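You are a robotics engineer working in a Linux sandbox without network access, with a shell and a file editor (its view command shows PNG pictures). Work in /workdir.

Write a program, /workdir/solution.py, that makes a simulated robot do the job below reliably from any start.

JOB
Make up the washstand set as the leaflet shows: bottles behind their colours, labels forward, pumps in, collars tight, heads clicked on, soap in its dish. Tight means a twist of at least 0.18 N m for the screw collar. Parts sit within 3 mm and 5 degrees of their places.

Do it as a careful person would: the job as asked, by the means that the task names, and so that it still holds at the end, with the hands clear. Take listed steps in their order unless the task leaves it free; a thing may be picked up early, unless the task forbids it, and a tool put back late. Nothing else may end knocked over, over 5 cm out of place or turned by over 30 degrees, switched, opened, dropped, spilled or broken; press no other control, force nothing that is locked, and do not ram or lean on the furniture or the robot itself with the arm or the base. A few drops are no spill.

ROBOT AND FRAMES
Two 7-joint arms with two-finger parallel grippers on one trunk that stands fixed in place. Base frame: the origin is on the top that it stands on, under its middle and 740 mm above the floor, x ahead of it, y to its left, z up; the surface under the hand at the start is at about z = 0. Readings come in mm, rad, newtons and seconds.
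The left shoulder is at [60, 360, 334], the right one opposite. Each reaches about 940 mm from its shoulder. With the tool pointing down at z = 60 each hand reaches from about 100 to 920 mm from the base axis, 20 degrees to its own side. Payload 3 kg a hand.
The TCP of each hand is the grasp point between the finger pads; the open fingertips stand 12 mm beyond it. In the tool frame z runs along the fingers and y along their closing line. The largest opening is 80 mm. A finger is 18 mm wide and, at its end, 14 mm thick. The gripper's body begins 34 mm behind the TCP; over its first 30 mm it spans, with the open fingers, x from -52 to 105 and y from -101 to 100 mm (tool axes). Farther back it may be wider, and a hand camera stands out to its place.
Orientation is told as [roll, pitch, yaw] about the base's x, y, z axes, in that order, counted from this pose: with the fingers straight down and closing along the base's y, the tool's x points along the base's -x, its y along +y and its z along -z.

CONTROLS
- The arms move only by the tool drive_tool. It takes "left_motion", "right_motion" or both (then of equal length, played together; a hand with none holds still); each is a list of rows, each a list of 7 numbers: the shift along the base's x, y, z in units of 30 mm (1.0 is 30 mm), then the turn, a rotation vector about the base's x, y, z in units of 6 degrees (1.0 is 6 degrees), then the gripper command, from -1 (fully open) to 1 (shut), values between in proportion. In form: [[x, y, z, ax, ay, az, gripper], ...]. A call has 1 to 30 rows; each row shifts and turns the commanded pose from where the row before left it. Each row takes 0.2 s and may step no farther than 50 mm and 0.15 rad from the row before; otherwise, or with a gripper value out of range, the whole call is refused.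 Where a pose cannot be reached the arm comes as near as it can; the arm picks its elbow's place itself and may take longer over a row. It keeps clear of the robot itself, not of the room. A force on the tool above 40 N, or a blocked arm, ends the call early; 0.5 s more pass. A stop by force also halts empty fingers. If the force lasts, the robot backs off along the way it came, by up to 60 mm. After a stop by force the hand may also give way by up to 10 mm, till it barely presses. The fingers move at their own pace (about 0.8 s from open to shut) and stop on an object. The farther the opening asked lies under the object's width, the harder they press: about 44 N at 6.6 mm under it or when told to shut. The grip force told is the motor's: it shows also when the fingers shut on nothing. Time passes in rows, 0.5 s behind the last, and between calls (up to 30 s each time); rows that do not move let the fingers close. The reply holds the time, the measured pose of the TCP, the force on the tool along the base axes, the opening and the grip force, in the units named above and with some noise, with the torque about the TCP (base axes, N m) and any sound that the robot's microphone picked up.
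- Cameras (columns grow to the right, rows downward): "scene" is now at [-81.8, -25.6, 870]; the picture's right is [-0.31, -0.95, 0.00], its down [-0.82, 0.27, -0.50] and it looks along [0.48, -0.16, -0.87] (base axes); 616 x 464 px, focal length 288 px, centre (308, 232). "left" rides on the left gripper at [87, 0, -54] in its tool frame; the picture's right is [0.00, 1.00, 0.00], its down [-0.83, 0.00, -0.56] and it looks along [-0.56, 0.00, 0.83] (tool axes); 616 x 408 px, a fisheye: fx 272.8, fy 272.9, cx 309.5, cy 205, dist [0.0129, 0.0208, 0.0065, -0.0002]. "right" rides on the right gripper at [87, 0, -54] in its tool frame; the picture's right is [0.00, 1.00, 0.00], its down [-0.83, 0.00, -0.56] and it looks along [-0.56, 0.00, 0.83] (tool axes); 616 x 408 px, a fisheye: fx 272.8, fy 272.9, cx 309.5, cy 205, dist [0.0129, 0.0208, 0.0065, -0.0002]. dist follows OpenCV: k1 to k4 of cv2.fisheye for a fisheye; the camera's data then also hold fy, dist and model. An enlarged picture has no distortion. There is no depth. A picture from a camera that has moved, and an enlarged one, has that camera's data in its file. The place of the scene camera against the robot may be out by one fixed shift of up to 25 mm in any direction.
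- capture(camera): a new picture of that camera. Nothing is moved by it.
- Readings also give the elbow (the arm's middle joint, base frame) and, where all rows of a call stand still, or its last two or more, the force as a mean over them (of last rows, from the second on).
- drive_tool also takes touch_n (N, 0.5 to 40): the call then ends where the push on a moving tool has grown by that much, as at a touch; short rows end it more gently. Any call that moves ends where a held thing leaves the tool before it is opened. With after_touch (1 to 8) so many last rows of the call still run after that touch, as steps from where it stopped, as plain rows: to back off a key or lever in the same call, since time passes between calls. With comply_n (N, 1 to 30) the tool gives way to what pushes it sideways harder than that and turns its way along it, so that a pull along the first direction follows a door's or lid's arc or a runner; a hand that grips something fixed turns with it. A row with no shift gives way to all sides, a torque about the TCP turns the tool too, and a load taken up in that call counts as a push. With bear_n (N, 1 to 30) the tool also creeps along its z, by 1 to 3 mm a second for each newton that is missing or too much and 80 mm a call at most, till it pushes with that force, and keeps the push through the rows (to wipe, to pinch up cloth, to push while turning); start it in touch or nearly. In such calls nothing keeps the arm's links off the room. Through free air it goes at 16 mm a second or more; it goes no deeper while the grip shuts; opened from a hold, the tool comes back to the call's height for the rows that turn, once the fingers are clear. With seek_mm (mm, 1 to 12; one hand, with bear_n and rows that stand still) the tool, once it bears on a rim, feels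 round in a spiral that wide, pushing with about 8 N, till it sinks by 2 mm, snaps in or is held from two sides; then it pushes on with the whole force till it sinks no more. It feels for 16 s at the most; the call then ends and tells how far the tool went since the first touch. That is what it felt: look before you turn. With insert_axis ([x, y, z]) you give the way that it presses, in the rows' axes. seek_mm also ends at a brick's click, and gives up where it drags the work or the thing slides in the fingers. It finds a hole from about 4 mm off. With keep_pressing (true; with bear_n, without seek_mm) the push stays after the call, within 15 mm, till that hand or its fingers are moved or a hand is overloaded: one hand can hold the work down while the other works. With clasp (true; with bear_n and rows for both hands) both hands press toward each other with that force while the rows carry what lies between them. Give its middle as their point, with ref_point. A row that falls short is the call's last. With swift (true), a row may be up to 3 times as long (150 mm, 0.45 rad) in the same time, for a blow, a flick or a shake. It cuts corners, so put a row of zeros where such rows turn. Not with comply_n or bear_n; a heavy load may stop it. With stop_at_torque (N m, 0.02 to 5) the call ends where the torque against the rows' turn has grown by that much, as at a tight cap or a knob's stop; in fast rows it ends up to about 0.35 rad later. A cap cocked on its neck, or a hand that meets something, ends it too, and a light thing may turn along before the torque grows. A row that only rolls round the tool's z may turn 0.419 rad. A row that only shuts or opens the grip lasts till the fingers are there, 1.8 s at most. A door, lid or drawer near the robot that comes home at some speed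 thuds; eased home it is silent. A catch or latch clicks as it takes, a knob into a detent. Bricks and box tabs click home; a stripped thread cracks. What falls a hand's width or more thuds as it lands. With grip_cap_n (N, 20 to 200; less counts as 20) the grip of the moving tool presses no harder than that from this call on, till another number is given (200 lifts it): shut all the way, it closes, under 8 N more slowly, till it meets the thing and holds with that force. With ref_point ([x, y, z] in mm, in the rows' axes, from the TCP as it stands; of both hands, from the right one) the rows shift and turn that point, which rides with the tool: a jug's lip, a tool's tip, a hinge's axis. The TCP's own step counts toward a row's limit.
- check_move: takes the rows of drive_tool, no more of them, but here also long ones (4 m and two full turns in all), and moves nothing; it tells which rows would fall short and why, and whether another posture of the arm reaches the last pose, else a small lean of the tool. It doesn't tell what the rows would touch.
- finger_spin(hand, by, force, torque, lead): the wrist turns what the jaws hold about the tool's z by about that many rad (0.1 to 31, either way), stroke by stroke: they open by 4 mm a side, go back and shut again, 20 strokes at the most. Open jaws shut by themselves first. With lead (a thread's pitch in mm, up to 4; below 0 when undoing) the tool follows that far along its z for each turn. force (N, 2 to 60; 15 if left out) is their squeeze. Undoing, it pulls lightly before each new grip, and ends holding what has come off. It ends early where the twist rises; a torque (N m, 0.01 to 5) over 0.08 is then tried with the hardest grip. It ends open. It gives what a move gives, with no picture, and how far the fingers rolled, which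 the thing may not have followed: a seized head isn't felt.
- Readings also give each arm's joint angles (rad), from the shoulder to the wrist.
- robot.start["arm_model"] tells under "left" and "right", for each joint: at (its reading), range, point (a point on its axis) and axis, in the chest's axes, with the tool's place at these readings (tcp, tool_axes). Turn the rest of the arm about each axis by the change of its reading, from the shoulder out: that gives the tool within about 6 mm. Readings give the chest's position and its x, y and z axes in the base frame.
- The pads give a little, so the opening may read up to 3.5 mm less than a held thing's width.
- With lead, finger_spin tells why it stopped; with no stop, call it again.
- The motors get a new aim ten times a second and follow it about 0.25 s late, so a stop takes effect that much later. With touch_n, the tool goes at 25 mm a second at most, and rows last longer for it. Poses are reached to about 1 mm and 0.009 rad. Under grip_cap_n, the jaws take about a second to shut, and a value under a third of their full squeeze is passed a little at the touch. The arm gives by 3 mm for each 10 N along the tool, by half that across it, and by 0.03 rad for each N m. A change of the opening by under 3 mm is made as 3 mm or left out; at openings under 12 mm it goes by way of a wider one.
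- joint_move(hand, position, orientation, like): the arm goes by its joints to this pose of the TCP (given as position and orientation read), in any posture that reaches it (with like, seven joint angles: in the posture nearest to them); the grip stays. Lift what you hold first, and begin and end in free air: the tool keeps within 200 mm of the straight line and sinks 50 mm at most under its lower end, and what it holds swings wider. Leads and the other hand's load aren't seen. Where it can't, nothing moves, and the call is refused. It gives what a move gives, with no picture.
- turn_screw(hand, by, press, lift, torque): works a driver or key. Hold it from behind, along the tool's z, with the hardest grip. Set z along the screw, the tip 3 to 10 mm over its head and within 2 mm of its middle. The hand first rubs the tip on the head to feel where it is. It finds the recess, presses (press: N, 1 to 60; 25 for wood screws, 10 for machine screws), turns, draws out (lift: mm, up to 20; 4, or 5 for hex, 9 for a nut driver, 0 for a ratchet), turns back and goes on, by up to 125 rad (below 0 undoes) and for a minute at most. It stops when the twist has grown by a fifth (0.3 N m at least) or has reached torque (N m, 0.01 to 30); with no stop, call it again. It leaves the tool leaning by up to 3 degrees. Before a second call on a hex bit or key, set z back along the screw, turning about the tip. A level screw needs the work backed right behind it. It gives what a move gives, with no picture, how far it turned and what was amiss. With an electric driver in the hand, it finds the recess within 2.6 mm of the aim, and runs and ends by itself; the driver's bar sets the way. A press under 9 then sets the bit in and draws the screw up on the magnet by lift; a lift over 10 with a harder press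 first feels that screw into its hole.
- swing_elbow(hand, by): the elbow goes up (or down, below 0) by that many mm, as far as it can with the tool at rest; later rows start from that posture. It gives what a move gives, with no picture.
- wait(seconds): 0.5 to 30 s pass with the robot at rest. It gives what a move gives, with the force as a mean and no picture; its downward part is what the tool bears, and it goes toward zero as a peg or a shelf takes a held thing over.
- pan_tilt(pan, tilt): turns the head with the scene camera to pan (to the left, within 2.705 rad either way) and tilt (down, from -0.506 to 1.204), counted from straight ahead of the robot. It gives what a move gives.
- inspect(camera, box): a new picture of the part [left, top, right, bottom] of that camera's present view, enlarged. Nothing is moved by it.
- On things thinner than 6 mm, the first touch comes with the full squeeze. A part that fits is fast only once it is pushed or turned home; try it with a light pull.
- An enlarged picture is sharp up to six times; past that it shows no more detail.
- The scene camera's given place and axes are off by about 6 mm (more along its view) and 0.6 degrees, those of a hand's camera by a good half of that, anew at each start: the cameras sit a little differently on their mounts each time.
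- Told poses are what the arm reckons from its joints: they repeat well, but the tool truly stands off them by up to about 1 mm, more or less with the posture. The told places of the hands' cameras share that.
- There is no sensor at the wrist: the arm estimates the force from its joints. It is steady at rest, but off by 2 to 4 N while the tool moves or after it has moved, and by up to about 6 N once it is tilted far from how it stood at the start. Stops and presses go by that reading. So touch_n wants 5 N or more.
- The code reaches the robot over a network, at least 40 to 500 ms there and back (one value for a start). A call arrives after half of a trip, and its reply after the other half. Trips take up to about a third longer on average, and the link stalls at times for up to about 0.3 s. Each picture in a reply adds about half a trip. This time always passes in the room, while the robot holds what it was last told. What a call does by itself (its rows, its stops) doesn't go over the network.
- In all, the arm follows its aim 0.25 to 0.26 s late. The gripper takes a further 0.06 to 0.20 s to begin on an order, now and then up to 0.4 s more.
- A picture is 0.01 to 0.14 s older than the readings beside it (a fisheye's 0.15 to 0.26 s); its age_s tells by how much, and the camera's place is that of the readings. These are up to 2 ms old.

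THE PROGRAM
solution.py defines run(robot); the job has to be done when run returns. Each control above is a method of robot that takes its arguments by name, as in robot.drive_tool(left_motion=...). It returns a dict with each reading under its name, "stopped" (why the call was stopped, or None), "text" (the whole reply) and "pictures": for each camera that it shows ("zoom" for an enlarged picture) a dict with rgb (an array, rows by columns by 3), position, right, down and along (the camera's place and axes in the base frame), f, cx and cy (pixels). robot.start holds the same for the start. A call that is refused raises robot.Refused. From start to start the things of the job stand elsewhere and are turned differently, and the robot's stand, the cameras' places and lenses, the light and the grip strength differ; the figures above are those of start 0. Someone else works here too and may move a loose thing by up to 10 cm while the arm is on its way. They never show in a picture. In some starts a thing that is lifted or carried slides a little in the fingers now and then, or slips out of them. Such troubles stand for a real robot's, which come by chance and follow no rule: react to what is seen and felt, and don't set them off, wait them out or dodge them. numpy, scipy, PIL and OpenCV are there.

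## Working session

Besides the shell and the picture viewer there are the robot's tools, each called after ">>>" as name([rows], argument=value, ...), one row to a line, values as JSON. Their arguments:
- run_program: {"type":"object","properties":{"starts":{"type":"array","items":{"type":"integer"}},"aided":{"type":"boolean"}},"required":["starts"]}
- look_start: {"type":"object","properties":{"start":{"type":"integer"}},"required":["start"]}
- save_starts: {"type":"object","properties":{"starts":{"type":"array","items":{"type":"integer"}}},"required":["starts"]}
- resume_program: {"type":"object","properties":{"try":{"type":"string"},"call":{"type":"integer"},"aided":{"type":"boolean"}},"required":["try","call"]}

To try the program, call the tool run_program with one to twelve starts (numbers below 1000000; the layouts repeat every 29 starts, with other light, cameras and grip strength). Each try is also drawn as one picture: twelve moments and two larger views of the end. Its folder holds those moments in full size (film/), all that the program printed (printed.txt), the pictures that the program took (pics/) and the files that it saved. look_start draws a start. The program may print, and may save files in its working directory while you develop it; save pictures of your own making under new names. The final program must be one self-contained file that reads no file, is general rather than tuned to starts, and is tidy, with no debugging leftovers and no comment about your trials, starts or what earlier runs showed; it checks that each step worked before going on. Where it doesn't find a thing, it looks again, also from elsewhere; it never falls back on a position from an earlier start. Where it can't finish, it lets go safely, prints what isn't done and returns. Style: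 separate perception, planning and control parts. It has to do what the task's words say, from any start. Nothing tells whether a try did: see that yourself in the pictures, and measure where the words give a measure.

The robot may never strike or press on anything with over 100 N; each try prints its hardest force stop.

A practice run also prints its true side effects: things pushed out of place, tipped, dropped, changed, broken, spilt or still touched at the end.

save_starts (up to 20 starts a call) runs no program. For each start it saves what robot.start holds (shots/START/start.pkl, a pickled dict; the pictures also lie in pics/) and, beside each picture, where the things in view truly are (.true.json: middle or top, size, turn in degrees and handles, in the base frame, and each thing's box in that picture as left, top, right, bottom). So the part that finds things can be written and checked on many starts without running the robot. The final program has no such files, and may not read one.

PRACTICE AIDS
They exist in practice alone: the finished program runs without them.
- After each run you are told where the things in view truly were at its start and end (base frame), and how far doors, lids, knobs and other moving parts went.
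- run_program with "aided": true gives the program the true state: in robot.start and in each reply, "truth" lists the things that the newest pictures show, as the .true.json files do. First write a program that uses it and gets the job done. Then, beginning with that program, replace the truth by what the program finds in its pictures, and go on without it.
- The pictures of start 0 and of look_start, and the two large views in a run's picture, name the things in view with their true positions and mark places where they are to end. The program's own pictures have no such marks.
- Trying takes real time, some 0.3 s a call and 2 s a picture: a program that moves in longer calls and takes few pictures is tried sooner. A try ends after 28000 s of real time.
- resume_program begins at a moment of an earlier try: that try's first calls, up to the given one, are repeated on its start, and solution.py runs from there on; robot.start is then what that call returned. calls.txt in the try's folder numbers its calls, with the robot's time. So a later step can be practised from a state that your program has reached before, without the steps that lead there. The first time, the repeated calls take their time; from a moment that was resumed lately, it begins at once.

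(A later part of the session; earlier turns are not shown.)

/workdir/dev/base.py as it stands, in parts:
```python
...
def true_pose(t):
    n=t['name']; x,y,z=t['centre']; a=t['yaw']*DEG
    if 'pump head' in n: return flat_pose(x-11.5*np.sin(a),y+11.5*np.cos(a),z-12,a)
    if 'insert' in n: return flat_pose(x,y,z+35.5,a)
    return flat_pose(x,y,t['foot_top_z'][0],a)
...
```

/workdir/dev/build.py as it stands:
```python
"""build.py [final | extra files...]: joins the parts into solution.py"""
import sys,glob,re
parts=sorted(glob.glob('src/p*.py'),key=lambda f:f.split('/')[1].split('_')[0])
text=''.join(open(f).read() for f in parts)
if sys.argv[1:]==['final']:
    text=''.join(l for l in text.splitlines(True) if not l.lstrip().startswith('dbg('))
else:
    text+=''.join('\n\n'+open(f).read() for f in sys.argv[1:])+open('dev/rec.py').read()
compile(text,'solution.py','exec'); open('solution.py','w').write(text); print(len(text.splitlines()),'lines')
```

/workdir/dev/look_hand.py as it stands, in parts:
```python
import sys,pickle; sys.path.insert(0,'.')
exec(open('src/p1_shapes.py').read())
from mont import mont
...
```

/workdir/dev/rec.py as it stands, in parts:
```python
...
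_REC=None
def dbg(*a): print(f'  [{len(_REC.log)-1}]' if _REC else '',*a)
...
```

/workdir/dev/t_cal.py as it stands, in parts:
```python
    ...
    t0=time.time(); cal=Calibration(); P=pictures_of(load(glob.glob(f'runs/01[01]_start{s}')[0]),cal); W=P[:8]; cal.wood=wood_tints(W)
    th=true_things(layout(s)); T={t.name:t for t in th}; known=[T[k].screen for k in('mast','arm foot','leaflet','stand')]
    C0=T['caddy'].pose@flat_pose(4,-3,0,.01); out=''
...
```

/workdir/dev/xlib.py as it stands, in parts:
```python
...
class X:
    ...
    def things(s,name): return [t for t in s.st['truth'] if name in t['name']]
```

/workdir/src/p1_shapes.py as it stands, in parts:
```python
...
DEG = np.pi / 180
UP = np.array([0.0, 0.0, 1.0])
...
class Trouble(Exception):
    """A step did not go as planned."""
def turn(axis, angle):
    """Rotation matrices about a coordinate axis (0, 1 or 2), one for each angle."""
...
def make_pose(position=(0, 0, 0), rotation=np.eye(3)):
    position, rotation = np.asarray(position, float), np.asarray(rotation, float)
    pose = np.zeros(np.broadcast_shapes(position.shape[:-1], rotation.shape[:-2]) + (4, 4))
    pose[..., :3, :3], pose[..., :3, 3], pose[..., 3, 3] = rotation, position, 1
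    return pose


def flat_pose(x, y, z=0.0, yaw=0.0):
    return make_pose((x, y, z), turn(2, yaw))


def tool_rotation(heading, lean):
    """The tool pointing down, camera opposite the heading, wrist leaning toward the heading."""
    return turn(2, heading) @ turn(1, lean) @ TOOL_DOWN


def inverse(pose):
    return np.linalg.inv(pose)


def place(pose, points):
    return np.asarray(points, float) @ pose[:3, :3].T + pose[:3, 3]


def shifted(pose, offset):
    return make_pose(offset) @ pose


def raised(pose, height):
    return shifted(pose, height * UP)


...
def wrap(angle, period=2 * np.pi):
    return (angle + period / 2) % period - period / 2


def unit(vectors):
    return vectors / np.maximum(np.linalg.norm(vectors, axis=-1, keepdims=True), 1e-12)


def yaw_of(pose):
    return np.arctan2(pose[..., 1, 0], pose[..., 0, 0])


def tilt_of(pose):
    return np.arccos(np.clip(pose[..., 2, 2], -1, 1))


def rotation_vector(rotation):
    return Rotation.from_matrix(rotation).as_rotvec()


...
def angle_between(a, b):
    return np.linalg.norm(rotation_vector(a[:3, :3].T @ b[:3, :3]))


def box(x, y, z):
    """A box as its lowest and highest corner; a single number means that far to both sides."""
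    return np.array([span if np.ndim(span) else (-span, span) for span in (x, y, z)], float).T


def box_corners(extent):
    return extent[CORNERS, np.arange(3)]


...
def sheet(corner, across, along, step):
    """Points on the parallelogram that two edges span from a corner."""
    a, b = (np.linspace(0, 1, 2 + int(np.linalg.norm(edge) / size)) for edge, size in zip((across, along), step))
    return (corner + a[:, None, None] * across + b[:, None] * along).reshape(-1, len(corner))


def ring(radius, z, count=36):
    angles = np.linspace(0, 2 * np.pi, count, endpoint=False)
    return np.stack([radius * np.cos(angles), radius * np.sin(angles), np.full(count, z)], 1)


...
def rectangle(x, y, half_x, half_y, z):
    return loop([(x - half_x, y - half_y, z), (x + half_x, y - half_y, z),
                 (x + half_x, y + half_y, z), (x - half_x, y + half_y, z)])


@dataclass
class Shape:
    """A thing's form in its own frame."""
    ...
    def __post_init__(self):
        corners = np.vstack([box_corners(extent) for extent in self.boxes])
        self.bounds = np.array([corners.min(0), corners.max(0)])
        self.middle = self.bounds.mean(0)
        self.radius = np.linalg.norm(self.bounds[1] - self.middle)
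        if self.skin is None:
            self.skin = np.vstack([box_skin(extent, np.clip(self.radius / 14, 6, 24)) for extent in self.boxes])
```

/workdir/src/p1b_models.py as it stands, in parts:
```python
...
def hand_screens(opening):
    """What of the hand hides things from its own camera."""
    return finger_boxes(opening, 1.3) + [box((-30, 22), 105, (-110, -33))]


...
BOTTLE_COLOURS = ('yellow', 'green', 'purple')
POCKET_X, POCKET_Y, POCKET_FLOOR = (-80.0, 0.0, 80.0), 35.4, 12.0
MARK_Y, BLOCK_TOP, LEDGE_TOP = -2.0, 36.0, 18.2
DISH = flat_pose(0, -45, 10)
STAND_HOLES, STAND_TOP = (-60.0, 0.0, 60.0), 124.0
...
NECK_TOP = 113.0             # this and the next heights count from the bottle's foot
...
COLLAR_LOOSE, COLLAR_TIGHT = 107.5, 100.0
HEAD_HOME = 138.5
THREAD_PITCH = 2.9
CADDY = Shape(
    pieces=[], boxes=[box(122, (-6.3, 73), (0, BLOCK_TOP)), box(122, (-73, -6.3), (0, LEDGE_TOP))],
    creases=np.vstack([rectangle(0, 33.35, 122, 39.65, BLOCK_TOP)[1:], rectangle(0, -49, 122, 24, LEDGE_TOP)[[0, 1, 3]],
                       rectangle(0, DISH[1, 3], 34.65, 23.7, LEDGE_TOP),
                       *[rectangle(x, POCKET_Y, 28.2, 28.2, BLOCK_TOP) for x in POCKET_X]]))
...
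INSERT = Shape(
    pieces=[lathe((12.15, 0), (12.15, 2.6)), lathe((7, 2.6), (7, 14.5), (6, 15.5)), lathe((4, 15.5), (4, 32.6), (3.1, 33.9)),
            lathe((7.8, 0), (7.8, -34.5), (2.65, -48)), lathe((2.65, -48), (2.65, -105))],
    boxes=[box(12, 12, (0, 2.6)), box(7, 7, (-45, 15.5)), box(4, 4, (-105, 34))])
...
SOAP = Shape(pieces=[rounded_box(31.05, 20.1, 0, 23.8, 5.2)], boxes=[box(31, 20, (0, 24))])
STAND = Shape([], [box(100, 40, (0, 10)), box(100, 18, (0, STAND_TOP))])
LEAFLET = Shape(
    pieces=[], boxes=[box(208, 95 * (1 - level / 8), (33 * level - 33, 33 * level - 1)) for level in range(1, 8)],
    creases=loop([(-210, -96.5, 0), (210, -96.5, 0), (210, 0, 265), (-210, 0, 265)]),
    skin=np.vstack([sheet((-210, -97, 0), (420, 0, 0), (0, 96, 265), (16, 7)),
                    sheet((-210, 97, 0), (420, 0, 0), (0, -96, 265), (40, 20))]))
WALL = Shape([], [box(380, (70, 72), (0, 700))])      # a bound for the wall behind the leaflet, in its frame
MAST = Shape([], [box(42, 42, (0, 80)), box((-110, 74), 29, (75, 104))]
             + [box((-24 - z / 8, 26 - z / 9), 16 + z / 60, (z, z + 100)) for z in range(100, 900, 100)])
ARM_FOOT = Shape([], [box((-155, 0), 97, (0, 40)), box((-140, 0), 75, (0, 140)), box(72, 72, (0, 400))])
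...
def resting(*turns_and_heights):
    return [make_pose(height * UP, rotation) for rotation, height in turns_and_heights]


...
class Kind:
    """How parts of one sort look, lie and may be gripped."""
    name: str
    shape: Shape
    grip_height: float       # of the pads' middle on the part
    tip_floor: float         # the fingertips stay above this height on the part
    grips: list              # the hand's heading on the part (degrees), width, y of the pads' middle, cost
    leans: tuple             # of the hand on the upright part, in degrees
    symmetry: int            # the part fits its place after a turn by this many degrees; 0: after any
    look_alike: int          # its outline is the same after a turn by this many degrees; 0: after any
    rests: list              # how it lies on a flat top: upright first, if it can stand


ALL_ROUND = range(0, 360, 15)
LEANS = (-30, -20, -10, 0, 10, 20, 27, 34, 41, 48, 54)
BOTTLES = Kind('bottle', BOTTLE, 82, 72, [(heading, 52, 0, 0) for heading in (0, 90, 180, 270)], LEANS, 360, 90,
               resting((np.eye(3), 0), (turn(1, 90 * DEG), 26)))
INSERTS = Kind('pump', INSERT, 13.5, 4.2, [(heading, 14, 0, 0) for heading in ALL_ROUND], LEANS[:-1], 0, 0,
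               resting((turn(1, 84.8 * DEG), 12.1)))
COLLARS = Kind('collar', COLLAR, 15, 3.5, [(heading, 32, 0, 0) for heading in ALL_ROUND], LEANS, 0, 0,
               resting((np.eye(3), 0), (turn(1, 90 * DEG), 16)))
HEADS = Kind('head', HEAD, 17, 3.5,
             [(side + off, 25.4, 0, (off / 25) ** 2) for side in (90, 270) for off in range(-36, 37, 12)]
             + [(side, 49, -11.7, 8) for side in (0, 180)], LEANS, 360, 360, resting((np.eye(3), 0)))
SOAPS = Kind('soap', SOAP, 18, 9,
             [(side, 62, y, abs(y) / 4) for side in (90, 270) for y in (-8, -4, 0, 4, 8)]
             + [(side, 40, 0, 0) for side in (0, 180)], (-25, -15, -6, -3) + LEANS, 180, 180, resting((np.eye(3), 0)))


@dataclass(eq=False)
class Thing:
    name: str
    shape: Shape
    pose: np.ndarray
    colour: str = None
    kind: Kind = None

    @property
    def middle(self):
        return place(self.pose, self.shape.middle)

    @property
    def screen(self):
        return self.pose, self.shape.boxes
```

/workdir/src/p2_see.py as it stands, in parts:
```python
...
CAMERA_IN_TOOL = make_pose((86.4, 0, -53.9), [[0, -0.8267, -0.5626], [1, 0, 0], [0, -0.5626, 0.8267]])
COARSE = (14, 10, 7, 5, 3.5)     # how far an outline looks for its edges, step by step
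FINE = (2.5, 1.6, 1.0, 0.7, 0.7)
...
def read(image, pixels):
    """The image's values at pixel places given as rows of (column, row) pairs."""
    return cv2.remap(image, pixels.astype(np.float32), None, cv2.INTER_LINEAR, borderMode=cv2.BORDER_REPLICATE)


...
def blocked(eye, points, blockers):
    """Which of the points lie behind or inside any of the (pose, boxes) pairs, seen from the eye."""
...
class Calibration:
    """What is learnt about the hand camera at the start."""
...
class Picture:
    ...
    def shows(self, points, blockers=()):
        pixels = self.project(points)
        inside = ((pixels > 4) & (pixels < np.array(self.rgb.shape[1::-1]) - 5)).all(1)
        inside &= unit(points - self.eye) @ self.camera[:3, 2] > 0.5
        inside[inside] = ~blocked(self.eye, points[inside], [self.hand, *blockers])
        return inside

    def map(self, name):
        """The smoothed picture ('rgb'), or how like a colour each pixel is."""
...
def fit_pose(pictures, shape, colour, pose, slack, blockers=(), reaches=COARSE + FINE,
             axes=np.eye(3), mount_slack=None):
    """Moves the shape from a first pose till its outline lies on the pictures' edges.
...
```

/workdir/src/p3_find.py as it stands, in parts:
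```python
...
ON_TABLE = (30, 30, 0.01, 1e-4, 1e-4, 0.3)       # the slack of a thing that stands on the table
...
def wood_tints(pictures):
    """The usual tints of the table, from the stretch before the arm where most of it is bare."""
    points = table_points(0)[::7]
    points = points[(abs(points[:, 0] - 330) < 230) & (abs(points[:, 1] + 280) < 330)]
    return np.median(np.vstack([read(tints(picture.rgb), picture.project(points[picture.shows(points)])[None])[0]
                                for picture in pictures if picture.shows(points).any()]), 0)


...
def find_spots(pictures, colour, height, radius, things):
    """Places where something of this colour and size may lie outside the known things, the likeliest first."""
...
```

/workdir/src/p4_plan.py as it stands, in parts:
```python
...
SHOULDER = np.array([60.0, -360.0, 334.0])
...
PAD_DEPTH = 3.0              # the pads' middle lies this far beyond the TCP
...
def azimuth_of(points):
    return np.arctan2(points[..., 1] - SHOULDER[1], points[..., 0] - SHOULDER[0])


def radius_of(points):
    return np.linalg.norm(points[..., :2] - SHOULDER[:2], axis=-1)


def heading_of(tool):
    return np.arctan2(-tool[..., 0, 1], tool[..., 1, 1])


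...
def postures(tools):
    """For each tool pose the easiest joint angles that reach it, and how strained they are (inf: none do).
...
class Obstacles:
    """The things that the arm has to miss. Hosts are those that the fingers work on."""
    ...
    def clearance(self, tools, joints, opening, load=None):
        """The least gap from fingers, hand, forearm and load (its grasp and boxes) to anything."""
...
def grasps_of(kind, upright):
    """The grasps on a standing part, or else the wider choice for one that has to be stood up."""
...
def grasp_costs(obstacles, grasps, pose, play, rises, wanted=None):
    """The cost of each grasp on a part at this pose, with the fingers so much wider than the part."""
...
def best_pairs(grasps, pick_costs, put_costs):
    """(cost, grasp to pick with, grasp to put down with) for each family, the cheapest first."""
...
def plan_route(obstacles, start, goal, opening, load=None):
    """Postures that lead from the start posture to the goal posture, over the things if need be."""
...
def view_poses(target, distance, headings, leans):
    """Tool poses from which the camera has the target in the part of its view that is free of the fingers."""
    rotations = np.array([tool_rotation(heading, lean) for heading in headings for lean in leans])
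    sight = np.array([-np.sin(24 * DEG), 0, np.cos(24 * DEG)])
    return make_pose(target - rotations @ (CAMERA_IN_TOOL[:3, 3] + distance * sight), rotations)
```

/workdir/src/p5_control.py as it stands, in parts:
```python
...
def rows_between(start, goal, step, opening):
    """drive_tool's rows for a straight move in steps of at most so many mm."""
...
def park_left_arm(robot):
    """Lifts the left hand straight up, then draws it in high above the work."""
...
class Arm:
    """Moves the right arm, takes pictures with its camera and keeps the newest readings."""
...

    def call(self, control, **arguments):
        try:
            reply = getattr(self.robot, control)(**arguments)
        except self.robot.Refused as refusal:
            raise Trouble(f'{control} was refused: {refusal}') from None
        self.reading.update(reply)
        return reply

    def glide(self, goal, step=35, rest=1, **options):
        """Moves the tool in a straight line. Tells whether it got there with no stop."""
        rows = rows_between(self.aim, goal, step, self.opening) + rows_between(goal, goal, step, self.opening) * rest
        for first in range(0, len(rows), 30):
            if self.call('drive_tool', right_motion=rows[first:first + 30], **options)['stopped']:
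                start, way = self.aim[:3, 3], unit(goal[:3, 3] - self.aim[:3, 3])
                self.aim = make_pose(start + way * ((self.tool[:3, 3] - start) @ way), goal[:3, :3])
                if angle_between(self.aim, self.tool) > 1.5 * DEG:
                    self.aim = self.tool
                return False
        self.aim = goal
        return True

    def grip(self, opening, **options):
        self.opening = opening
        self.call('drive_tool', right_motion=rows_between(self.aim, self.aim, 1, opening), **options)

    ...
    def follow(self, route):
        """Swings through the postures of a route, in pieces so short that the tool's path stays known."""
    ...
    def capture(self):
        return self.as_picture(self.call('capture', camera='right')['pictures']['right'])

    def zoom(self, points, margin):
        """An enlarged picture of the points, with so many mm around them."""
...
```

View /workdir/tmp/a.png

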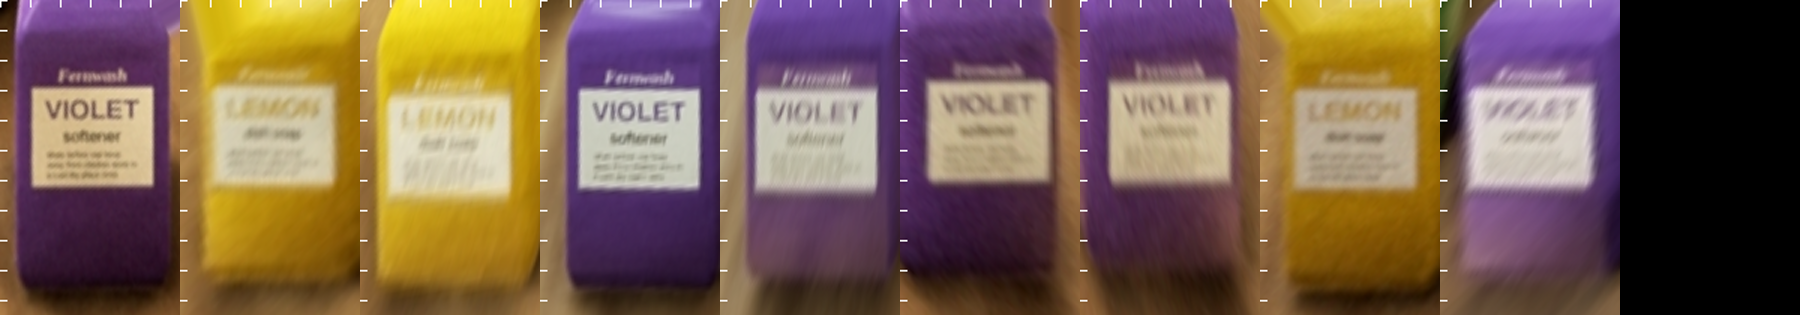

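```bash
cd /workdir; cat >> src/p3_find.py <<'E'


def mark_colours(pictures, caddy):
    """The colour of the mark before each pocket."""
    def likeness(colour, x):
        mark = place(caddy.pose, sheet((x - 18, MARK_Y - 2, BLOCK_TOP), np.array((36, 0, 0)), np.array((0, 4, 0)), (4, 4)))
        return sum(picture.likeness(colour, mark).mean() for picture in pictures if picture.shows(mark).all())
    return max(itertools.permutations(BOTTLE_COLOURS), key=lambda order: sum(map(likeness, order, POCKET_X)))


def label_signs(pictures, bottle, blockers):
    """For each side of a bottle, from its front on round, how much it looks labelled (nan: not seen)."""
    label = sheet((-15, -26, 42), np.array((30, 0, 0)), np.array((0, 0, 18)), (4, 4))
    plain = sheet((-15, -26, 80), np.array((30, 0, 0)), np.array((0, 0, 4)), (4, 4))
    signs = np.full(4, np.nan)
    for side in range(4):
        pose, readings = bottle.pose @ flat_pose(0, 0, 0, side * np.pi / 2), []
        for picture in pictures:
            points = place(pose, label)
            facing = unit(picture.eye - points.mean(0)) @ -pose[:3, 1]
            shown = picture.shows(points, blockers)
            if facing > 0.2 and shown.mean() > 0.5:
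                own = picture.likeness(bottle.colour, points[shown]).mean()
                readings.append((picture.likeness(bottle.colour, place(pose, plain)).mean() - own, facing))
        if readings:
            values, weights = zip(*readings)
            signs[side] = np.average(values, weights=weights)
    return signs


def label_side(signs):
    """The side that bears the label, or None while that is open."""
    labelled, plain = np.flatnonzero(signs > 0.55), np.flatnonzero(signs < 0.25)
    if len(labelled) == 1:
        return labelled[0]
    return 6 - plain.sum() if len(plain) == 3 else None


def resting_slack(kind, pose):
    """How far a part that rests on something may be from where it is thought to be."""
    if tilt_of(pose) > 20 * DEG:
        return 20, 20, 3, 0.1, 0.1, 0.4
    return 20, 20, 3 if kind is HEADS else 0.3, 0.003, 0.003, 0.3 if kind.look_alike else 1e-4


def identify(pictures, kinds, colour, spot, blockers, standing):
    """The kind and the fit that best explain what is seen at a spot."""
    tries = []
    for kind in kinds:
        for index, rest in enumerate(kind.rests):
            upright = tilt_of(rest) < DEG
            if standing and not upright:
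                continue
            for angle in np.arange(0, (kind.look_alike or 1) if upright else 360, 30) * DEG:
                pose = flat_pose(0, 0, 4 * (kind is HEADS and upright), angle) @ rest
                pose = shifted(pose, (spot - place(pose, kind.shape.bulk)) * (1, 1, 0))
                fit = fit_pose(pictures, kind.shape, colour, pose, resting_slack(kind, pose), blockers, COARSE[:4])
                tries.append((kind, fit))
    tries.sort(key=lambda pair: -pair[1].contrast)
    return max(((kind, fit_pose(pictures, kind.shape, colour, fit.pose, resting_slack(kind, fit.pose), blockers,
                                COARSE[3:] + FINE)) for kind, fit in tries[:5]), key=lambda pair: pair[1].score)


def fit_held(picture, part, grasp, blockers):
    """Fits a part in the fingers, which may have slid or swivelled between the pads since the grasp."""
    tool = picture.hand[0]
    across = tool[:3, 1]
    axes = np.stack([np.cross(across, UP), across, UP], 1)
    axes = np.stack([unit(axes[:, 0]), across, np.cross(unit(axes[:, 0]), across)], 1)
    slack = (3, 0.6, 3, 1.5 * DEG, 6 * DEG, {HEADS.name: 8 * DEG}.get(part.kind.name, 1.5 * DEG))
    fits = []
    for slide, swivel in itertools.product((0, 7, 14), (0, -12, 12, -25, 25)):
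        slip = make_pose((0, 0, PAD_DEPTH), turn(1, swivel * DEG)) @ make_pose((0, 0, -PAD_DEPTH))
        pose = raised(tool @ slip @ inverse(grasp), -slide)
        fits.append(fit_pose([picture], part.shape, part.colour, pose, slack, blockers, COARSE[2:] + FINE, axes))
        if fits[0].score > part.kind.sure:
            break
    return max(fits, key=lambda fit: fit.score)


class Scene:
    """What is known to be on the table."""

    def __init__(self):
        self.things = [Thing('mast', MAST, np.eye(4)), Thing('arm foot', ARM_FOOT, flat_pose(*SHOULDER[:2]))]

    def add(self, *arguments):
        self.things.append(Thing(*arguments))
        return self.things[-1]

    def others(self, *left_out):
        return [thing for thing in self.things if thing not in left_out]

    def screens(self, *left_out):
        return [thing.screen for thing in self.others(*left_out)]

    def loose(self, kind, colour=None):
        return [thing for thing in self.things
                if thing.kind is kind and not thing.seated and colour in (None, thing.colour)]
E
python3 - <<'E'
s=open('src/p1_shapes.py').read()
s=s.replace("""        self.radius = np.linalg.norm""","""        self.bulk = max(self.boxes, key=lambda extent: np.prod(extent[1] - extent[0])).mean(0)
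        self.radius = np.linalg.norm""")
open('src/p1_shapes.py','w').write(s)
s=open('src/p1b_models.py').read()
s=s.replace("@dataclass\nclass Kind:","@dataclass(eq=False)\nclass Kind:")
s=s.replace("""    rests: list              # how it lies on a flat top: upright first, if it can stand
""","""    rests: list              # how it lies on a flat top: upright first, if it can stand
    squeeze: float           # N
    sure: float              # a fit with a score above this is beyond doubt
""")
s=s.replace("(turn(1, 90 * DEG), 26)))","(turn(1, 90 * DEG), 26)), 26, 0.7)").replace("12.1)))","12.1)), 24, 0.55)").replace("(turn(1, 90 * DEG), 16)))","(turn(1, 90 * DEG), 16)), 22, 0.7)")
s=s.replace("360, 360, resting((np.eye(3), 0)))","360, 360, resting((np.eye(3), 0)), 28, 0.7)").replace("180, 180, resting((np.eye(3), 0)))","180, 180, resting((np.eye(3), 0)),\n             20, 0.6)")
s=s.replace("SOAPS = Kind('soap', SOAP, 18, 9,","SOAPS = Kind('soap', SOAP, 20, 11,")
s=s.replace("""    kind: Kind = None

""","""    kind: Kind = None
    seated: bool = False

    @property
    def corners(self):
        return place(self.pose, box_corners(self.shape.bounds))

""")
open('src/p1b_models.py','w').write(s)
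s=open('src/p3_find.py').read()
s=s.replace("""    axes = np.stack([np.cross(across, UP), across, UP], 1)
    axes = np.stack([unit(axes[:, 0]), across, np.cross(unit(axes[:, 0]), across)], 1)
    slack = (3, 0.6, 3, 1.5 * DEG, 6 * DEG, {HEADS.name: 8 * DEG}.get(part.kind.name, 1.5 * DEG))
""","""    level = unit(np.cross(across, UP))
    axes = np.stack([level, across, np.cross(level, across)], 1)
    slack = (3, 0.6, 3, 1.5 * DEG, 6 * DEG, (8 if part.kind is HEADS else 1.5) * DEG)
""").replace("for index, rest in enumerate(kind.rests):","for rest in kind.rests:")
open('src/p3_find.py','w').write(s)
E
cat >> src/p4_plan.py <<'E'


def survey_poses():
    """Tool poses high over the table whose pictures together show all of it."""
    stations = [(-62, 21), (-40, -6), (-18, 21), (4, -6), (26, 21), (44, -6), (70, -2), (70, 21)]
    return [make_pose(place(flat_pose(*SHOULDER[:2], 0, azimuth * DEG), (330, 0, 380)),
                      tool_rotation(azimuth * DEG, lean * DEG)) for azimuth, lean in stations]


def best_view(things, points, distance, joints, heading=None, leans=(-10, 5, 20, 35), lowest=0):
    """A tool pose near the present posture with a clear view of the points, about from the heading if given."""
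    target = points.mean(0)
    headings = np.arange(0, 360, 30) * DEG if heading is None else heading + np.arange(-45, 46, 15) * DEG
    obstacles, screens = Obstacles(things), [thing.screen for thing in things]
    for farther in (0, 60, 130):
        tools = view_poses(target, distance + farther, headings, np.array(leans) * DEG)
        costs = obstacles.costs(tools, 80, least=18) + np.where(tools[:, 2, 3] < lowest, np.inf, 0)
        costs += 0.5 * np.linalg.norm(postures(tools)[0] - joints, axis=1)
        if heading is not None:
            costs += 4 * abs(wrap(heading_of(tools) - heading))
        for index in np.flatnonzero(np.isfinite(costs)):
            eye = place(tools[index], CAMERA_IN_TOOL[:3, 3])
            costs[index] += 30 * blocked(eye, points + 0.1 * (eye - points), screens).mean()
        if np.isfinite(costs).any():
            return tools[costs.argmin()]
    raise Trouble('no place to look from')


PICK_PLAY, PUT_PLAY = 16, 10         # by so much the fingers open wider than the part
HOVER = 55                           # the hand looks from so far above its grasp


def plan_transfer(things, part, goal, rise, pick_hosts=(), put_hosts=(), lift=HOVER):
    """The ways to take a part to a goal that is met from the rise above: (cost, pick grasp, put grasp, width)."""
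    grasps = grasps_of(part.kind, tilt_of(part.pose) < 20 * DEG)
    picks = grasp_costs(Obstacles(things, [part, *pick_hosts]), grasps, part.pose, PICK_PLAY, {0, HOVER, lift})
    puts = grasp_costs(Obstacles([thing for thing in things if thing is not part], put_hosts), grasps, goal,
                       PUT_PLAY, {0, HOVER, rise}, np.isin(grasps.families, grasps.families[np.isfinite(picks)]))
    return [(cost, grasps.poses[pick], grasps.poses[put], grasps.widths[pick])
            for cost, pick, put in best_pairs(grasps, picks, puts)]


def peep_pose(obstacles, tool, opening, load, points):
    """A pose at or beside the given one from which the load leaves the points in view."""
    away = turn(2, heading_of(tool))[:, 0]
    tools = np.array([shifted(tool, aside * away + up * UP)
                      for aside, up in ((0, 0), (15, 0), (30, 0), (30, 20), (45, 15), (0, 30), (60, 25))])
    joints, strain = postures(tools)
    gaps = obstacles.clearance(tools, joints, opening, load)
    costs = np.arange(len(tools)) * 0.02
    for index, pose in enumerate(tools):
        screens = [(pose, hand_screens(opening)), (pose @ inverse(load[0]), np.array(load[1]) + [[-3], [3]])]
        costs[index] += blocked(place(pose, CAMERA_IN_TOOL[:3, 3]), points, screens).mean()
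    costs[1:][np.isinf(strain[1:]) | (gaps[1:] < min(8, gaps[0] - 0.5))] = np.inf
    return tools[costs.argmin()]


def plan_strokes(things, stack, collar):
    """The tool in the collar's frame at the start of a clockwise stroke, and the angle free for the stroke."""
    grasps, obstacles = grasps_of(COLLARS, True), Obstacles(things, stack)
    tight = flat_pose(*collar.pose[:2, 3], POCKET_FLOOR + COLLAR_TIGHT)
    costs = grasp_costs(obstacles, grasps, tight, 12, (0, HOVER)) + grasps.costs
    wrists = postures(tight @ grasps.poses)[0][:, 6]
    best = (np.inf, None, 0)
    for family in set(grasps.families):
        members = np.flatnonzero(grasps.families == family)
        for first, steps in itertools.product(range(len(members)), (2, 3, 4, 6, 8)):
            span = members[(first - np.arange(steps + 1)) % len(members)]
            cost = costs[span].max() + 30 / steps
            if cost < best[0] and (abs(np.diff(wrists[span])) < 0.7).all():
                best = (cost, grasps.poses[span[0]], steps * 2 * np.pi / len(members))
    if best[1] is None:
        raise Trouble('no room to turn the collar')
    return best[1:]


def plan_push(things, stack, top):
    """The tool pose at which the shut fingertips touch a point from above."""
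    tools, costs = [], []
    for heading, lean in itertools.product(ALL_ROUND, (0, -12, 12, 24, 36)):
        rotation = tool_rotation(heading * DEG, lean * DEG)
        tools.append(make_pose(top - rotation @ (-8 * np.sign(lean), 0, 12), rotation))
        costs.append(abs(lean) / 3)
    costs = costs + Obstacles(things, stack).costs(np.array(tools), 0, (-4, 30))
    if np.isinf(costs.min()):
        raise Trouble('no room to push the head')
    return tools[costs.argmin()]
E
python3 - <<'E'
s=open('/workdir/src/p5_control.py').read()
old=s[s.index("    def glide("):s.index("    def grip(")]
new='''    def trace(self, poses, step=35, **options):
        """Moves the tool through the poses in straight lines. Tells whether it got through with no stop."""
        legs = list(zip([self.aim, *poses], [*poses, poses[-1]]))
        rows = [row for start, goal in legs for row in rows_between(start, goal, step, self.opening)]
        for first in range(0, len(rows), 30):
            reply = self.call('drive_tool', right_motion=rows[first:first + 30], **options)
            if reply['stopped']:
                self.aim = self.tool
                if 'force on the tool changed' not in reply['stopped'] and 'torque' not in reply['stopped']:
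                    raise Trouble(f'the move was stopped: {reply["stopped"]}')
                return False
        self.aim = poses[-1]
        return True

    def glide(self, goal, step=35):
        """Moves the tool in a straight line through free air."""
        self.trace([goal], step)
        if np.linalg.norm(self.tool[:3, 3] - goal[:3, 3]) > 4 or angle_between(self.tool, goal) > 3 * DEG:
            raise Trouble('the arm fell short')

    def feel(self, goal, step=3, force=7):
        """Moves the tool slowly in a straight line. Tells whether it touched something on the way."""
        return not self.trace([goal], step, touch_n=force)

    def settle(self, goal):
        """Glides to a pose and takes out what the arm then stands off it."""
        self.glide(goal)
        miss = goal[:3, 3] - self.tool[:3, 3]
        if np.linalg.norm(miss[:2]) > 0.5:
            self.glide(shifted(goal, miss))

    def mean_twist(self):
        """The torque on the resting tool about the vertical, as a mean of some readings."""
        return np.mean([self.call('wait', seconds=0.5)['right_torque'][2] for _ in range(4)])

'''
s=s.replace(old,new)
s=s.replace(s[s.index("    @property\n    def force"):s.index("    def call(")],"")
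open('/workdir/src/p5_control.py','w').write(s)
E
cat > src/p6_job.py <<'E'


# ======================================================================================
# The job
# ======================================================================================

TRIES = 4
LIKELY = 0.4                 # a fit with a lower score is taken as a miss


class Worker:
    """Finds the parts and moves them about."""

    def __init__(self, robot):
        self.calibration = Calibration()
        self.arm = Arm(robot, self.calibration)
        self.scene = Scene()
        self.caddy = self.stand = None
        self.held = self.grasp = None        # the part in the fingers, and the tool's pose in that part's frame

    @property
    def load(self):
        return self.held and (self.grasp, self.held.shape.boxes)

    def travel(self, tool, opening=None):
        """Takes the hand to a pose, round or over what is in the way, and sets empty fingers to an opening."""
        arm = self.arm
        joints, strain = postures(tool[None])
        if np.isinf(strain[0]):
            raise Trouble('a pose is out of reach')
        obstacles = Obstacles(self.scene.others(self.held))
        arm.follow(plan_route(obstacles, arm.joints, joints[0], arm.width, self.load))
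        if opening is not None and opening != arm.opening:
            arm.grip(opening)

    def look_at(self, points, margin, distance=230, **wishes):
        self.travel(best_view(self.scene.things, points, distance, self.arm.joints, **wishes), 80)
        return self.arm.zoom(points, margin)

    def sweep(self):
        """Wide pictures of the whole table."""
        pictures = []
        for tool in survey_poses():
            self.travel(tool, 80)
            pictures.append(self.arm.capture())
        return pictures

    def explore(self):
        """Finds the leaflet, the caddy, the stand and the parts, and calibrates the camera on the caddy."""
        arm, scene = self.arm, self.scene
        arm.glide(raised(arm.tool, max(0, 380 - arm.tool[2, 3])))
        wide = self.sweep()
        self.calibration.wood = wood_tints(wide)
        found = []
        for name, shape, find in (('leaflet', LEAFLET, find_leaflet), ('caddy', CADDY, find_caddy),
                                  ('stand', STAND, find_stand)):
            score, pose = find(wide, scene.screens())
            dbg(name, round(score, 2))
            if score < 0.5:
                raise Trouble(f'the {name} was not found')
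            found.append(scene.add(name, shape, pose, 'pale'))
        leaflet, self.caddy, self.stand = found
        wall = scene.add('wall', WALL, leaflet.pose)

        self.calibrate(wide)
        leaflet.pose = wall.pose = fit_pose(wide, LEAFLET, 'pale', leaflet.pose, ON_TABLE,
                                            scene.screens(leaflet, wall), COARSE[2:] + FINE[:2]).pose
        self.find_pumps()
        for colour in BOTTLE_COLOURS:
            self.find_parts(wide, colour, [BOTTLES])
        self.find_parts(wide, 'pink', [SOAPS])
        self.find_parts(wide, 'black', 3 * [COLLARS, HEADS])
        dbg_scene(self)

    def calibrate(self, wide):
        """Looks at the caddy from all sides and fits its pose together with the camera's mount."""
        caddy, close = self.caddy, []
        for side in (170, 80, -10, -100):
            close.append(self.look_at(caddy.corners, 0, 250, heading=azimuth_of(caddy.middle) + side * DEG,
                                      leans=(0, 12), lowest=175))
        fit = fit_pose(close + wide, CADDY, 'pale', caddy.pose, (30, 30, 0.3, 0.002, 0.002, 0.3),
                       self.scene.screens(caddy), COARSE[1:] + FINE, mount_slack=(4, 4, 4, 0.008, 0.008, 0.008))
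        dbg('calibrated', fit.sharp, self.calibration.mount[:3, 3], rotation_vector(self.calibration.mount[:3, :3]) / DEG)
        if fit.sharp < 0.6:
            raise Trouble('the caddy is not where it seemed to be')
        caddy.pose = flat_pose(*fit.pose[:2, 3], 0, yaw_of(fit.pose))
        self.colours = mark_colours(close, caddy)

    def find_pumps(self):
        """Fits the pumps in their stand, and the stand to them."""
        stand = self.stand
        holes = [stand.pose @ flat_pose(x, 0, STAND_TOP) for x in STAND_HOLES]
        picture = self.look_at(np.array([hole[:3, 3] + 15 * UP for hole in holes]), 35, lowest=220)
        fits = [fit_pose([picture], INSERT, 'pale', hole, resting_slack(INSERTS, hole), self.scene.screens())
                for hole in holes]
        dbg('pumps', [round(fit.score, 2) for fit in fits])
        pumps = [self.scene.add('pump', INSERT, fit.pose, 'pale', INSERTS) for fit in fits if fit.score > LIKELY]
        if len(pumps) == 3:
            row = np.array([pump.pose[:2, 3] for pump in pumps])
            stand.pose = flat_pose(*row.mean(0), 0, np.arctan2(*(row[2] - row[0])[::-1]))

    def find_parts(self, wide, colour, kinds):
        """Takes a close look at each spot of a colour in the wide pictures, till parts of these kinds are found."""
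        scene, missing = self.scene, list(kinds)
        height, radius = (70, 28) if BOTTLES in kinds else (17, 24 if SOAPS in kinds else 16)
        for strength, spot in find_spots(wide, colour, height, radius, scene.things)[:len(kinds) + 4]:
            if not missing:
                break
            if any(np.linalg.norm((thing.middle - spot)[:2]) < 20 for thing in scene.things if thing.kind):
                continue
            try:
                picture = self.look_at(spot + box_corners(box(radius, radius, height)), 30, lowest=175)
            except Trouble:
                continue
            kind, fit = identify([picture], set(kinds), colour, spot, scene.screens(), standing=True)
            dbg('spot', colour, round(strength, 2), spot, kind.name, round(fit.score, 2), fit.seen)
            if fit.score > LIKELY and kind in missing:
                missing.remove(kind)
                name = f'{colour} bottle' if kind is BOTTLES else kind.name
                part = scene.add(name, kind.shape, fit.pose, colour, kind)
                if kind is BOTTLES:
                    self.find_label(part, [picture])

    def find_label(self, bottle, pictures):
        """Looks round a bottle till its label is found, and makes that side the front of its frame."""
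        for _ in range(5):
            signs = label_signs(pictures, bottle, self.scene.screens(bottle))
            side = label_side(signs)
            dbg('label', signs, side)
            if side is not None:
                bottle.pose = bottle.pose @ flat_pose(0, 0, 0, side * np.pi / 2)
                return
            open_sides = np.flatnonzero(~(signs < 0.25)) if not (signs < 0.25).all() else np.arange(4)
            facing = yaw_of(bottle.pose) + (open_sides[len(pictures) % len(open_sides)] + 1) * np.pi / 2
            try:
                pictures.append(self.look_at(bottle.corners, 10, 250, heading=facing, leans=(-20, -8, 4), lowest=175))
            except Trouble:
                pictures.append(pictures[-1])
        raise Trouble(f'the label of the {bottle.name} was not found')

    def take(self, part, pick, put, width, lift):
        """Looks at a part from above its grasp, grips it and lifts it."""
        arm, scene = self.arm, self.scene
        self.travel(raised(part.pose @ pick, HOVER), min(80, width + PICK_PLAY))
        fit = fit_pose([arm.zoom(part.corners, 15)], part.shape, part.colour, part.pose,
                       resting_slack(part.kind, part.pose), scene.screens(part), COARSE[1:] + FINE)
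        moved = np.linalg.norm(place(fit.pose, part.shape.middle) - part.middle)
        dbg('take', part.name, 'score', round(fit.score, 2), 'seen', round(fit.seen, 2), 'moved', round(moved, 1), vs_truth(part, fit.pose))
        if fit.score < LIKELY:
            raise Trouble(f'the {part.name} is not where it was')
        turned, part.pose = angle_between(fit.pose, part.pose), fit.pose
        if moved > 5 or turned > 10 * DEG:
            raise Trouble(f'the {part.name} has moved')
        arm.settle(raised(part.pose @ pick, HOVER))
        if arm.feel(raised(arm.aim, -HOVER), step=5, force=8):
            arm.glide(raised(arm.aim, HOVER))
            raise Trouble(f'the hand met something at the {part.name}')
        arm.grip(0, grip_cap_n=part.kind.squeeze)
        dbg('width', arm.width, width, arm.reading['right_grip_force'])
        if not -4 < arm.width - width < 2.5:
            arm.grip(min(80, width + PICK_PLAY))
            arm.glide(raised(arm.aim, HOVER))
            raise Trouble(f'the grip missed the {part.name}')
        self.held, self.grasp = part, put
        arm.trace([raised(arm.aim, 16)], step=4)
        arm.glide(raised(arm.aim, lift - 16), step=12)

    def aim_load(self, seat):
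        """Sees how the load sits in the fingers and where its seat is, till it hangs right above that."""
        arm, scene, part = self.arm, self.scene, self.held
        for _ in range(TRIES):
            over = raised(seat.goal() @ self.grasp, seat.rise)
            obstacles = Obstacles(scene.others(part), seat.hosts)
            peep = peep_pose(obstacles, over, arm.width, self.load, seat.landmarks())
            if np.linalg.norm(peep[:3, 3] - arm.tool[:3, 3]) > 70 or angle_between(peep, arm.tool) > 30 * DEG:
                self.travel(peep)
            else:
                arm.glide(peep, step=12)
            part.pose = arm.tool @ inverse(self.grasp)
            picture = arm.zoom(np.vstack([part.corners, seat.landmarks()]), 8)
            fit = fit_held(picture, part, self.grasp, scene.screens(part))
            dbg('held', part.name, 'score', round(fit.score, 2), 'seen', round(fit.seen, 2), 'slip', (inverse(part.pose) @ fit.pose)[:3, 3], round(angle_between(fit.pose, part.pose) / DEG, 1), vs_truth(part, fit.pose))
            if fit.score < LIKELY:
                raise Trouble(f'the {part.name} is not seen in the fingers')
            part.pose, self.grasp = fit.pose, inverse(fit.pose) @ arm.tool
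            seat.refit(picture, scene)
            better = raised(seat.goal() @ self.grasp, seat.rise)
            if np.linalg.norm(better[:3, 3] - over[:3, 3]) < 4 and angle_between(better, over) < 3 * DEG:
                arm.settle(better)
                return
        raise Trouble(f'the {part.name} does not come to rest in the fingers')

    def lower(self, seat):
        """Lowers the load till it touches. Tells how far above its goal it then is."""
        arm = self.arm
        bottom = raised(arm.aim, -seat.rise - 4)
        if not (seat.rise > 40 and arm.feel(raised(bottom, 30), step=5)):
            arm.feel(bottom, step=2.5)
        return arm.tool[2, 3] - bottom[2, 3] - 4

    def let_go(self):
        """Opens the fingers a little and draws them off upward."""
        arm, part = self.arm, self.held
        part.pose = arm.tool @ inverse(self.grasp)
        arm.grip(min(80, arm.width + PUT_PLAY + 1))
        self.held = self.grasp = None
        arm.glide(raised(arm.aim, HOVER), step=10)


@dataclass
class Seat:
    """Where a part goes: a pose in the frame of its host, met from straight above."""
    host: Thing
    pose: np.ndarray
    rise: float                  # the part hangs clear this far above its goal
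    catch: float                 # a touch higher than this above the goal is a miss
    marks: np.ndarray            # points of the host that the camera needs to see
    hosts: list                  # the things that the fingers work close to
    facing: Thing                # the thing that gives the direction

    def goal(self):
        return flat_pose(*place(self.host.pose, self.pose[:3, 3]), yaw_of(self.facing.pose))

    def landmarks(self):
        return place(self.host.pose, self.marks)

    def refit(self, picture, scene):
        host = self.host
        slack = (3, 3, 0.3, 0.003, 0.003, 1e-4 if host.shape is INSERT else 0.02)
        fit = fit_pose([picture], host.shape, host.colour, host.pose, slack, scene.screens(host), COARSE[3:] + FINE)
        dbg('host', host.name, 'score', round(fit.score, 2), 'sharp', round(fit.sharp, 2), 'seen', round(fit.seen, 2), 'moved', (fit.pose - host.pose)[:3, 3], vs_truth(host, fit.pose))
        if fit.sharp < LIKELY:
            raise Trouble(f'the {host.name} is not where it was')
        host.pose = fit.pose


class Washstand(Worker):
    """Makes up the set, step by step."""

    def seat_for(self, kind, pocket):
        caddy, stack = self.caddy, self.stacks.get(pocket, [])
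        if kind is SOAPS:
            return Seat(caddy, DISH, 40, 3, rectangle(0, DISH[1, 3], 35, 24, LEDGE_TOP)[:, 0], [], caddy)
        if kind is BOTTLES:
            return Seat(caddy, flat_pose(POCKET_X[pocket], POCKET_Y, POCKET_FLOOR), 45, 3,
                        rectangle(POCKET_X[pocket], POCKET_Y, 40, 40, BLOCK_TOP)[:, 0], [], caddy)
        if kind is INSERTS:
            return Seat(stack[0], make_pose(NECK_TOP * UP), 120, 2.5, ring(12, NECK_TOP, 8), stack, caddy)
        stem = np.vstack([ring(4, z, 4) for z in (16, 25, 34)])
        if kind is COLLARS:
            return Seat(stack[1], make_pose((COLLAR_LOOSE - NECK_TOP) * UP), 52, 10, stem, stack, caddy)
        return Seat(stack[1], make_pose((HEAD_HOME - NECK_TOP) * UP), 24, 6.3, stem, stack, caddy)

    def install(self, kind, pocket):
        """Fetches a part of this kind and sets it in its place."""
        arm, scene, seat = self.arm, self.scene, self.seat_for(kind, pocket)
        lift = 120 if kind is INSERTS else HOVER
        options = [(*plan, part) for part in scene.loose(kind, self.colours[pocket] if kind is BOTTLES else None)
                   for plan in plan_transfer(scene.things, part, seat.goal(), seat.rise, [self.stand] * (kind is INSERTS),
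                                             seat.hosts, lift)[:1]]
        if not options:
            raise Trouble(f'no {kind.name} can be taken to its place')
        cost, pick, put, width, part = min(options, key=lambda option: option[0])
        dbg('==', part.name, pocket, 'cost', round(cost, 1), 'lean', round(np.degrees(np.arctan2(pick[2, 0], -pick[2, 2]))), 't', arm.reading['t'])
        self.take(part, pick, put, width, lift)
        for _ in range(TRIES):
            self.aim_load(seat)
            height = self.lower(seat)
            dbg('touch at', round(height, 1))
            if height < seat.catch:
                break
            arm.glide(raised(arm.aim, seat.rise - height), step=10)
        else:
            raise Trouble(f'the {part.name} does not go into its place')
        if kind is HEADS:
            arm.feel(raised(arm.aim, -height - 6), step=1.5, force=12)
        self.let_go()
        part.pose = raised(seat.goal(), 0)
        self.check(part, seat.goal())
        part.seated = True
        self.stacks.setdefault(pocket, []).append(part)

    def check(self, part, goal):
        """Measures a part in its place. Tells its shift from the goal, its tilt and its turn."""
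        slack = (3, 3, 3, 0.05, 0.05, 0.1 if part.kind.look_alike else 1e-4)
        points = part.corners if part.kind is not INSERTS else place(part.pose, ring(12, 0, 4).tolist() + [(0, 0, 34)])
        fit = fit_pose([self.arm.zoom(points, 15)], part.shape, part.colour, part.pose, slack,
                       self.scene.screens(part), COARSE[2:] + FINE)
        shift, spin = (fit.pose - goal)[:3, 3], wrap(yaw_of(fit.pose) - yaw_of(goal))
        dbg('check', part.name, 'score', round(fit.score, 2), 'seen', round(fit.seen, 2), 'shift', shift, 'tilt', round(tilt_of(fit.pose) / DEG, 1), 'spin', round(spin / DEG, 1), vs_truth(part, fit.pose))
        if fit.score < LIKELY:
            raise Trouble(f'the {part.name} is not seen in its place')
        part.pose = fit.pose
        return shift, tilt_of(fit.pose), spin

    def tighten(self, pocket):
        """Screws a collar down, stroke by stroke, till the fingers slip on it with more than the asked twist."""
        arm, stack = self.arm, self.stacks[pocket]
        collar = stack[2]
        grasp, angle = plan_strokes(self.scene.things, stack, collar)
        dbg('strokes of', round(angle / DEG), 'lean', round(np.degrees(np.arctan2(grasp[2, 0], -grasp[2, 2]))))
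        centre, lowest = collar.pose[:2, 3], POCKET_FLOOR + COLLAR_TIGHT

        def hand(height, turned):
            return flat_pose(*centre, height, -turned) @ grasp
        height, squeeze, total, tight = POCKET_FLOOR + COLLAR_LOOSE, COLLARS.squeeze, 0, 0
        self.travel(hand(height + HOVER, 0), 46)
        if arm.feel(hand(height, 0), step=5, force=8):
            raise Trouble('the hand met something at the collar')
        while tight < 2 and total < 10 * np.pi:
            turns = np.linspace(0, angle if not tight else 30 * DEG, 1 + round((angle if not tight else 30 * DEG) / (7.2 * DEG) + 0.49))
            heights = np.maximum(lowest, height - THREAD_PITCH * turns / (2 * np.pi))
            arm.grip(0, grip_cap_n=squeeze)
            arm.trace([hand(*pair) for pair in zip(heights[1:], turns[1:])], stop_at_torque=0.45)
            turned = wrap(heading_of(hand(0, 0)) - heading_of(arm.tool))
            height, total = np.interp(turned, turns, heights), total + max(turned, 10 * DEG)
            twist = arm.mean_twist() if total > 3.5 * np.pi else None
            arm.grip(44)
            twist = 0 if twist is None else twist - arm.mean_twist()
            dbg('stroke', round(total / DEG), 'twist', round(twist, 3), 'z', round(height, 1), 'width', arm.width, 'q', arm.joints)
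            tight = tight + 1 if twist > 0.22 else 0
            if total > 6.5 * np.pi and not tight:
                squeeze = min(squeeze + 4, 40)
            if tight < 2:
                arm.trace([hand(height, back) for back in np.linspace(turned, 0, len(turns))[1:]])
        arm.glide(raised(arm.aim, HOVER), step=10)
        collar.pose = flat_pose(*centre, lowest)
        self.check(collar, collar.pose)

    def click(self, pocket):
        """Pushes a head home with the shut fingertips."""
        arm, stack = self.arm, self.stacks[pocket]
        head = stack[3]
        goal = flat_pose(*head.pose[:2, 3], POCKET_FLOOR + HEAD_HOME, yaw_of(self.caddy.pose))
        tool = plan_push(self.scene.things, stack, place(goal, 23.7 * UP))
        self.travel(raised(tool, 30))
        arm.grip(0, grip_cap_n=20)
        arm.feel(raised(tool, 8), step=5)
        touched = arm.feel(raised(tool, -18), step=1.2, force=30)
        dbg('pushed', touched, round(arm.tool[2, 3] - tool[2, 3], 1), arm.reading['right_force'])
        arm.glide(raised(tool, 30), step=6)
        arm.grip(60)
        self.check(head, goal)

    def make_up(self):
        self.stacks = {}
        self.explore()
        pockets = sorted(range(3), key=lambda k: radius_of(place(self.caddy.pose, (POCKET_X[k], POCKET_Y, 0))))
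        for kind, finish in ((BOTTLES, None), (INSERTS, None), (COLLARS, self.tighten), (HEADS, self.click)):
            for pocket in pockets:
                self.install(kind, pocket)
                if finish:
                    finish(pocket)
        self.install(SOAPS, None)
        self.look_at(self.caddy.corners + 60 * UP, 40, 330, lowest=250)


def run(robot):
    park_left_arm(robot)
    Washstand(robot).make_up()
E
cat > dev/truth.py <<'E'
def true_of(part,pose,truth):
    key={'pump':'insert','head':'pump head'}.get(part.name,part.name.replace(' bottle',' pump bottle'))
    ts=[t for t in truth or [] if key in t['name']]; m=place(pose,part.shape.middle)
    return min(ts,key=lambda t:np.linalg.norm(np.array(t['centre'])-m)) if ts else None
def vs_truth(part,pose):
    t=true_of(part,pose,_REC.truth)
    if not t: return ''
    m=place(pose,{'pump':(0,0,-35.5),'head':(0,-11.5,12),'collar':(0,0,9.2)}.get(part.name,part.shape.middle))
    y='' if part.kind and not part.kind.look_alike else f" yaw {wrap(np.degrees(yaw_of(pose))-t['yaw'],180 if part.name in('soap','stand') else 360):.1f}"
    return f"|err {(m-t['centre']).round(1)}{y} tilt {tilt_of(pose)/DEG:.1f}/{t['tilt']}"
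def dbg_scene(w):
    seen={}
    for n,k,r in _REC.log:
        if isinstance(r,dict):
            for t in r.get('truth') or []: seen[t['name'],tuple(t['centre'])]=t
    if not seen: return
    old,_REC.truth=_REC.truth,list(seen.values())
    print('  scene:','; '.join(t.name+vs_truth(t,t.pose)[4:].split(' tilt')[0] for t in w.scene.things if t.name not in('mast','arm foot','wall')),w.colours); _REC.truth=old
E
sed -i 's/l.lstrip().startswith(.dbg(.)/l.lstrip().startswith("dbg")/' dev/build.py; python3 dev/build.py dev/truth.py
```

```text
1629 lines
```

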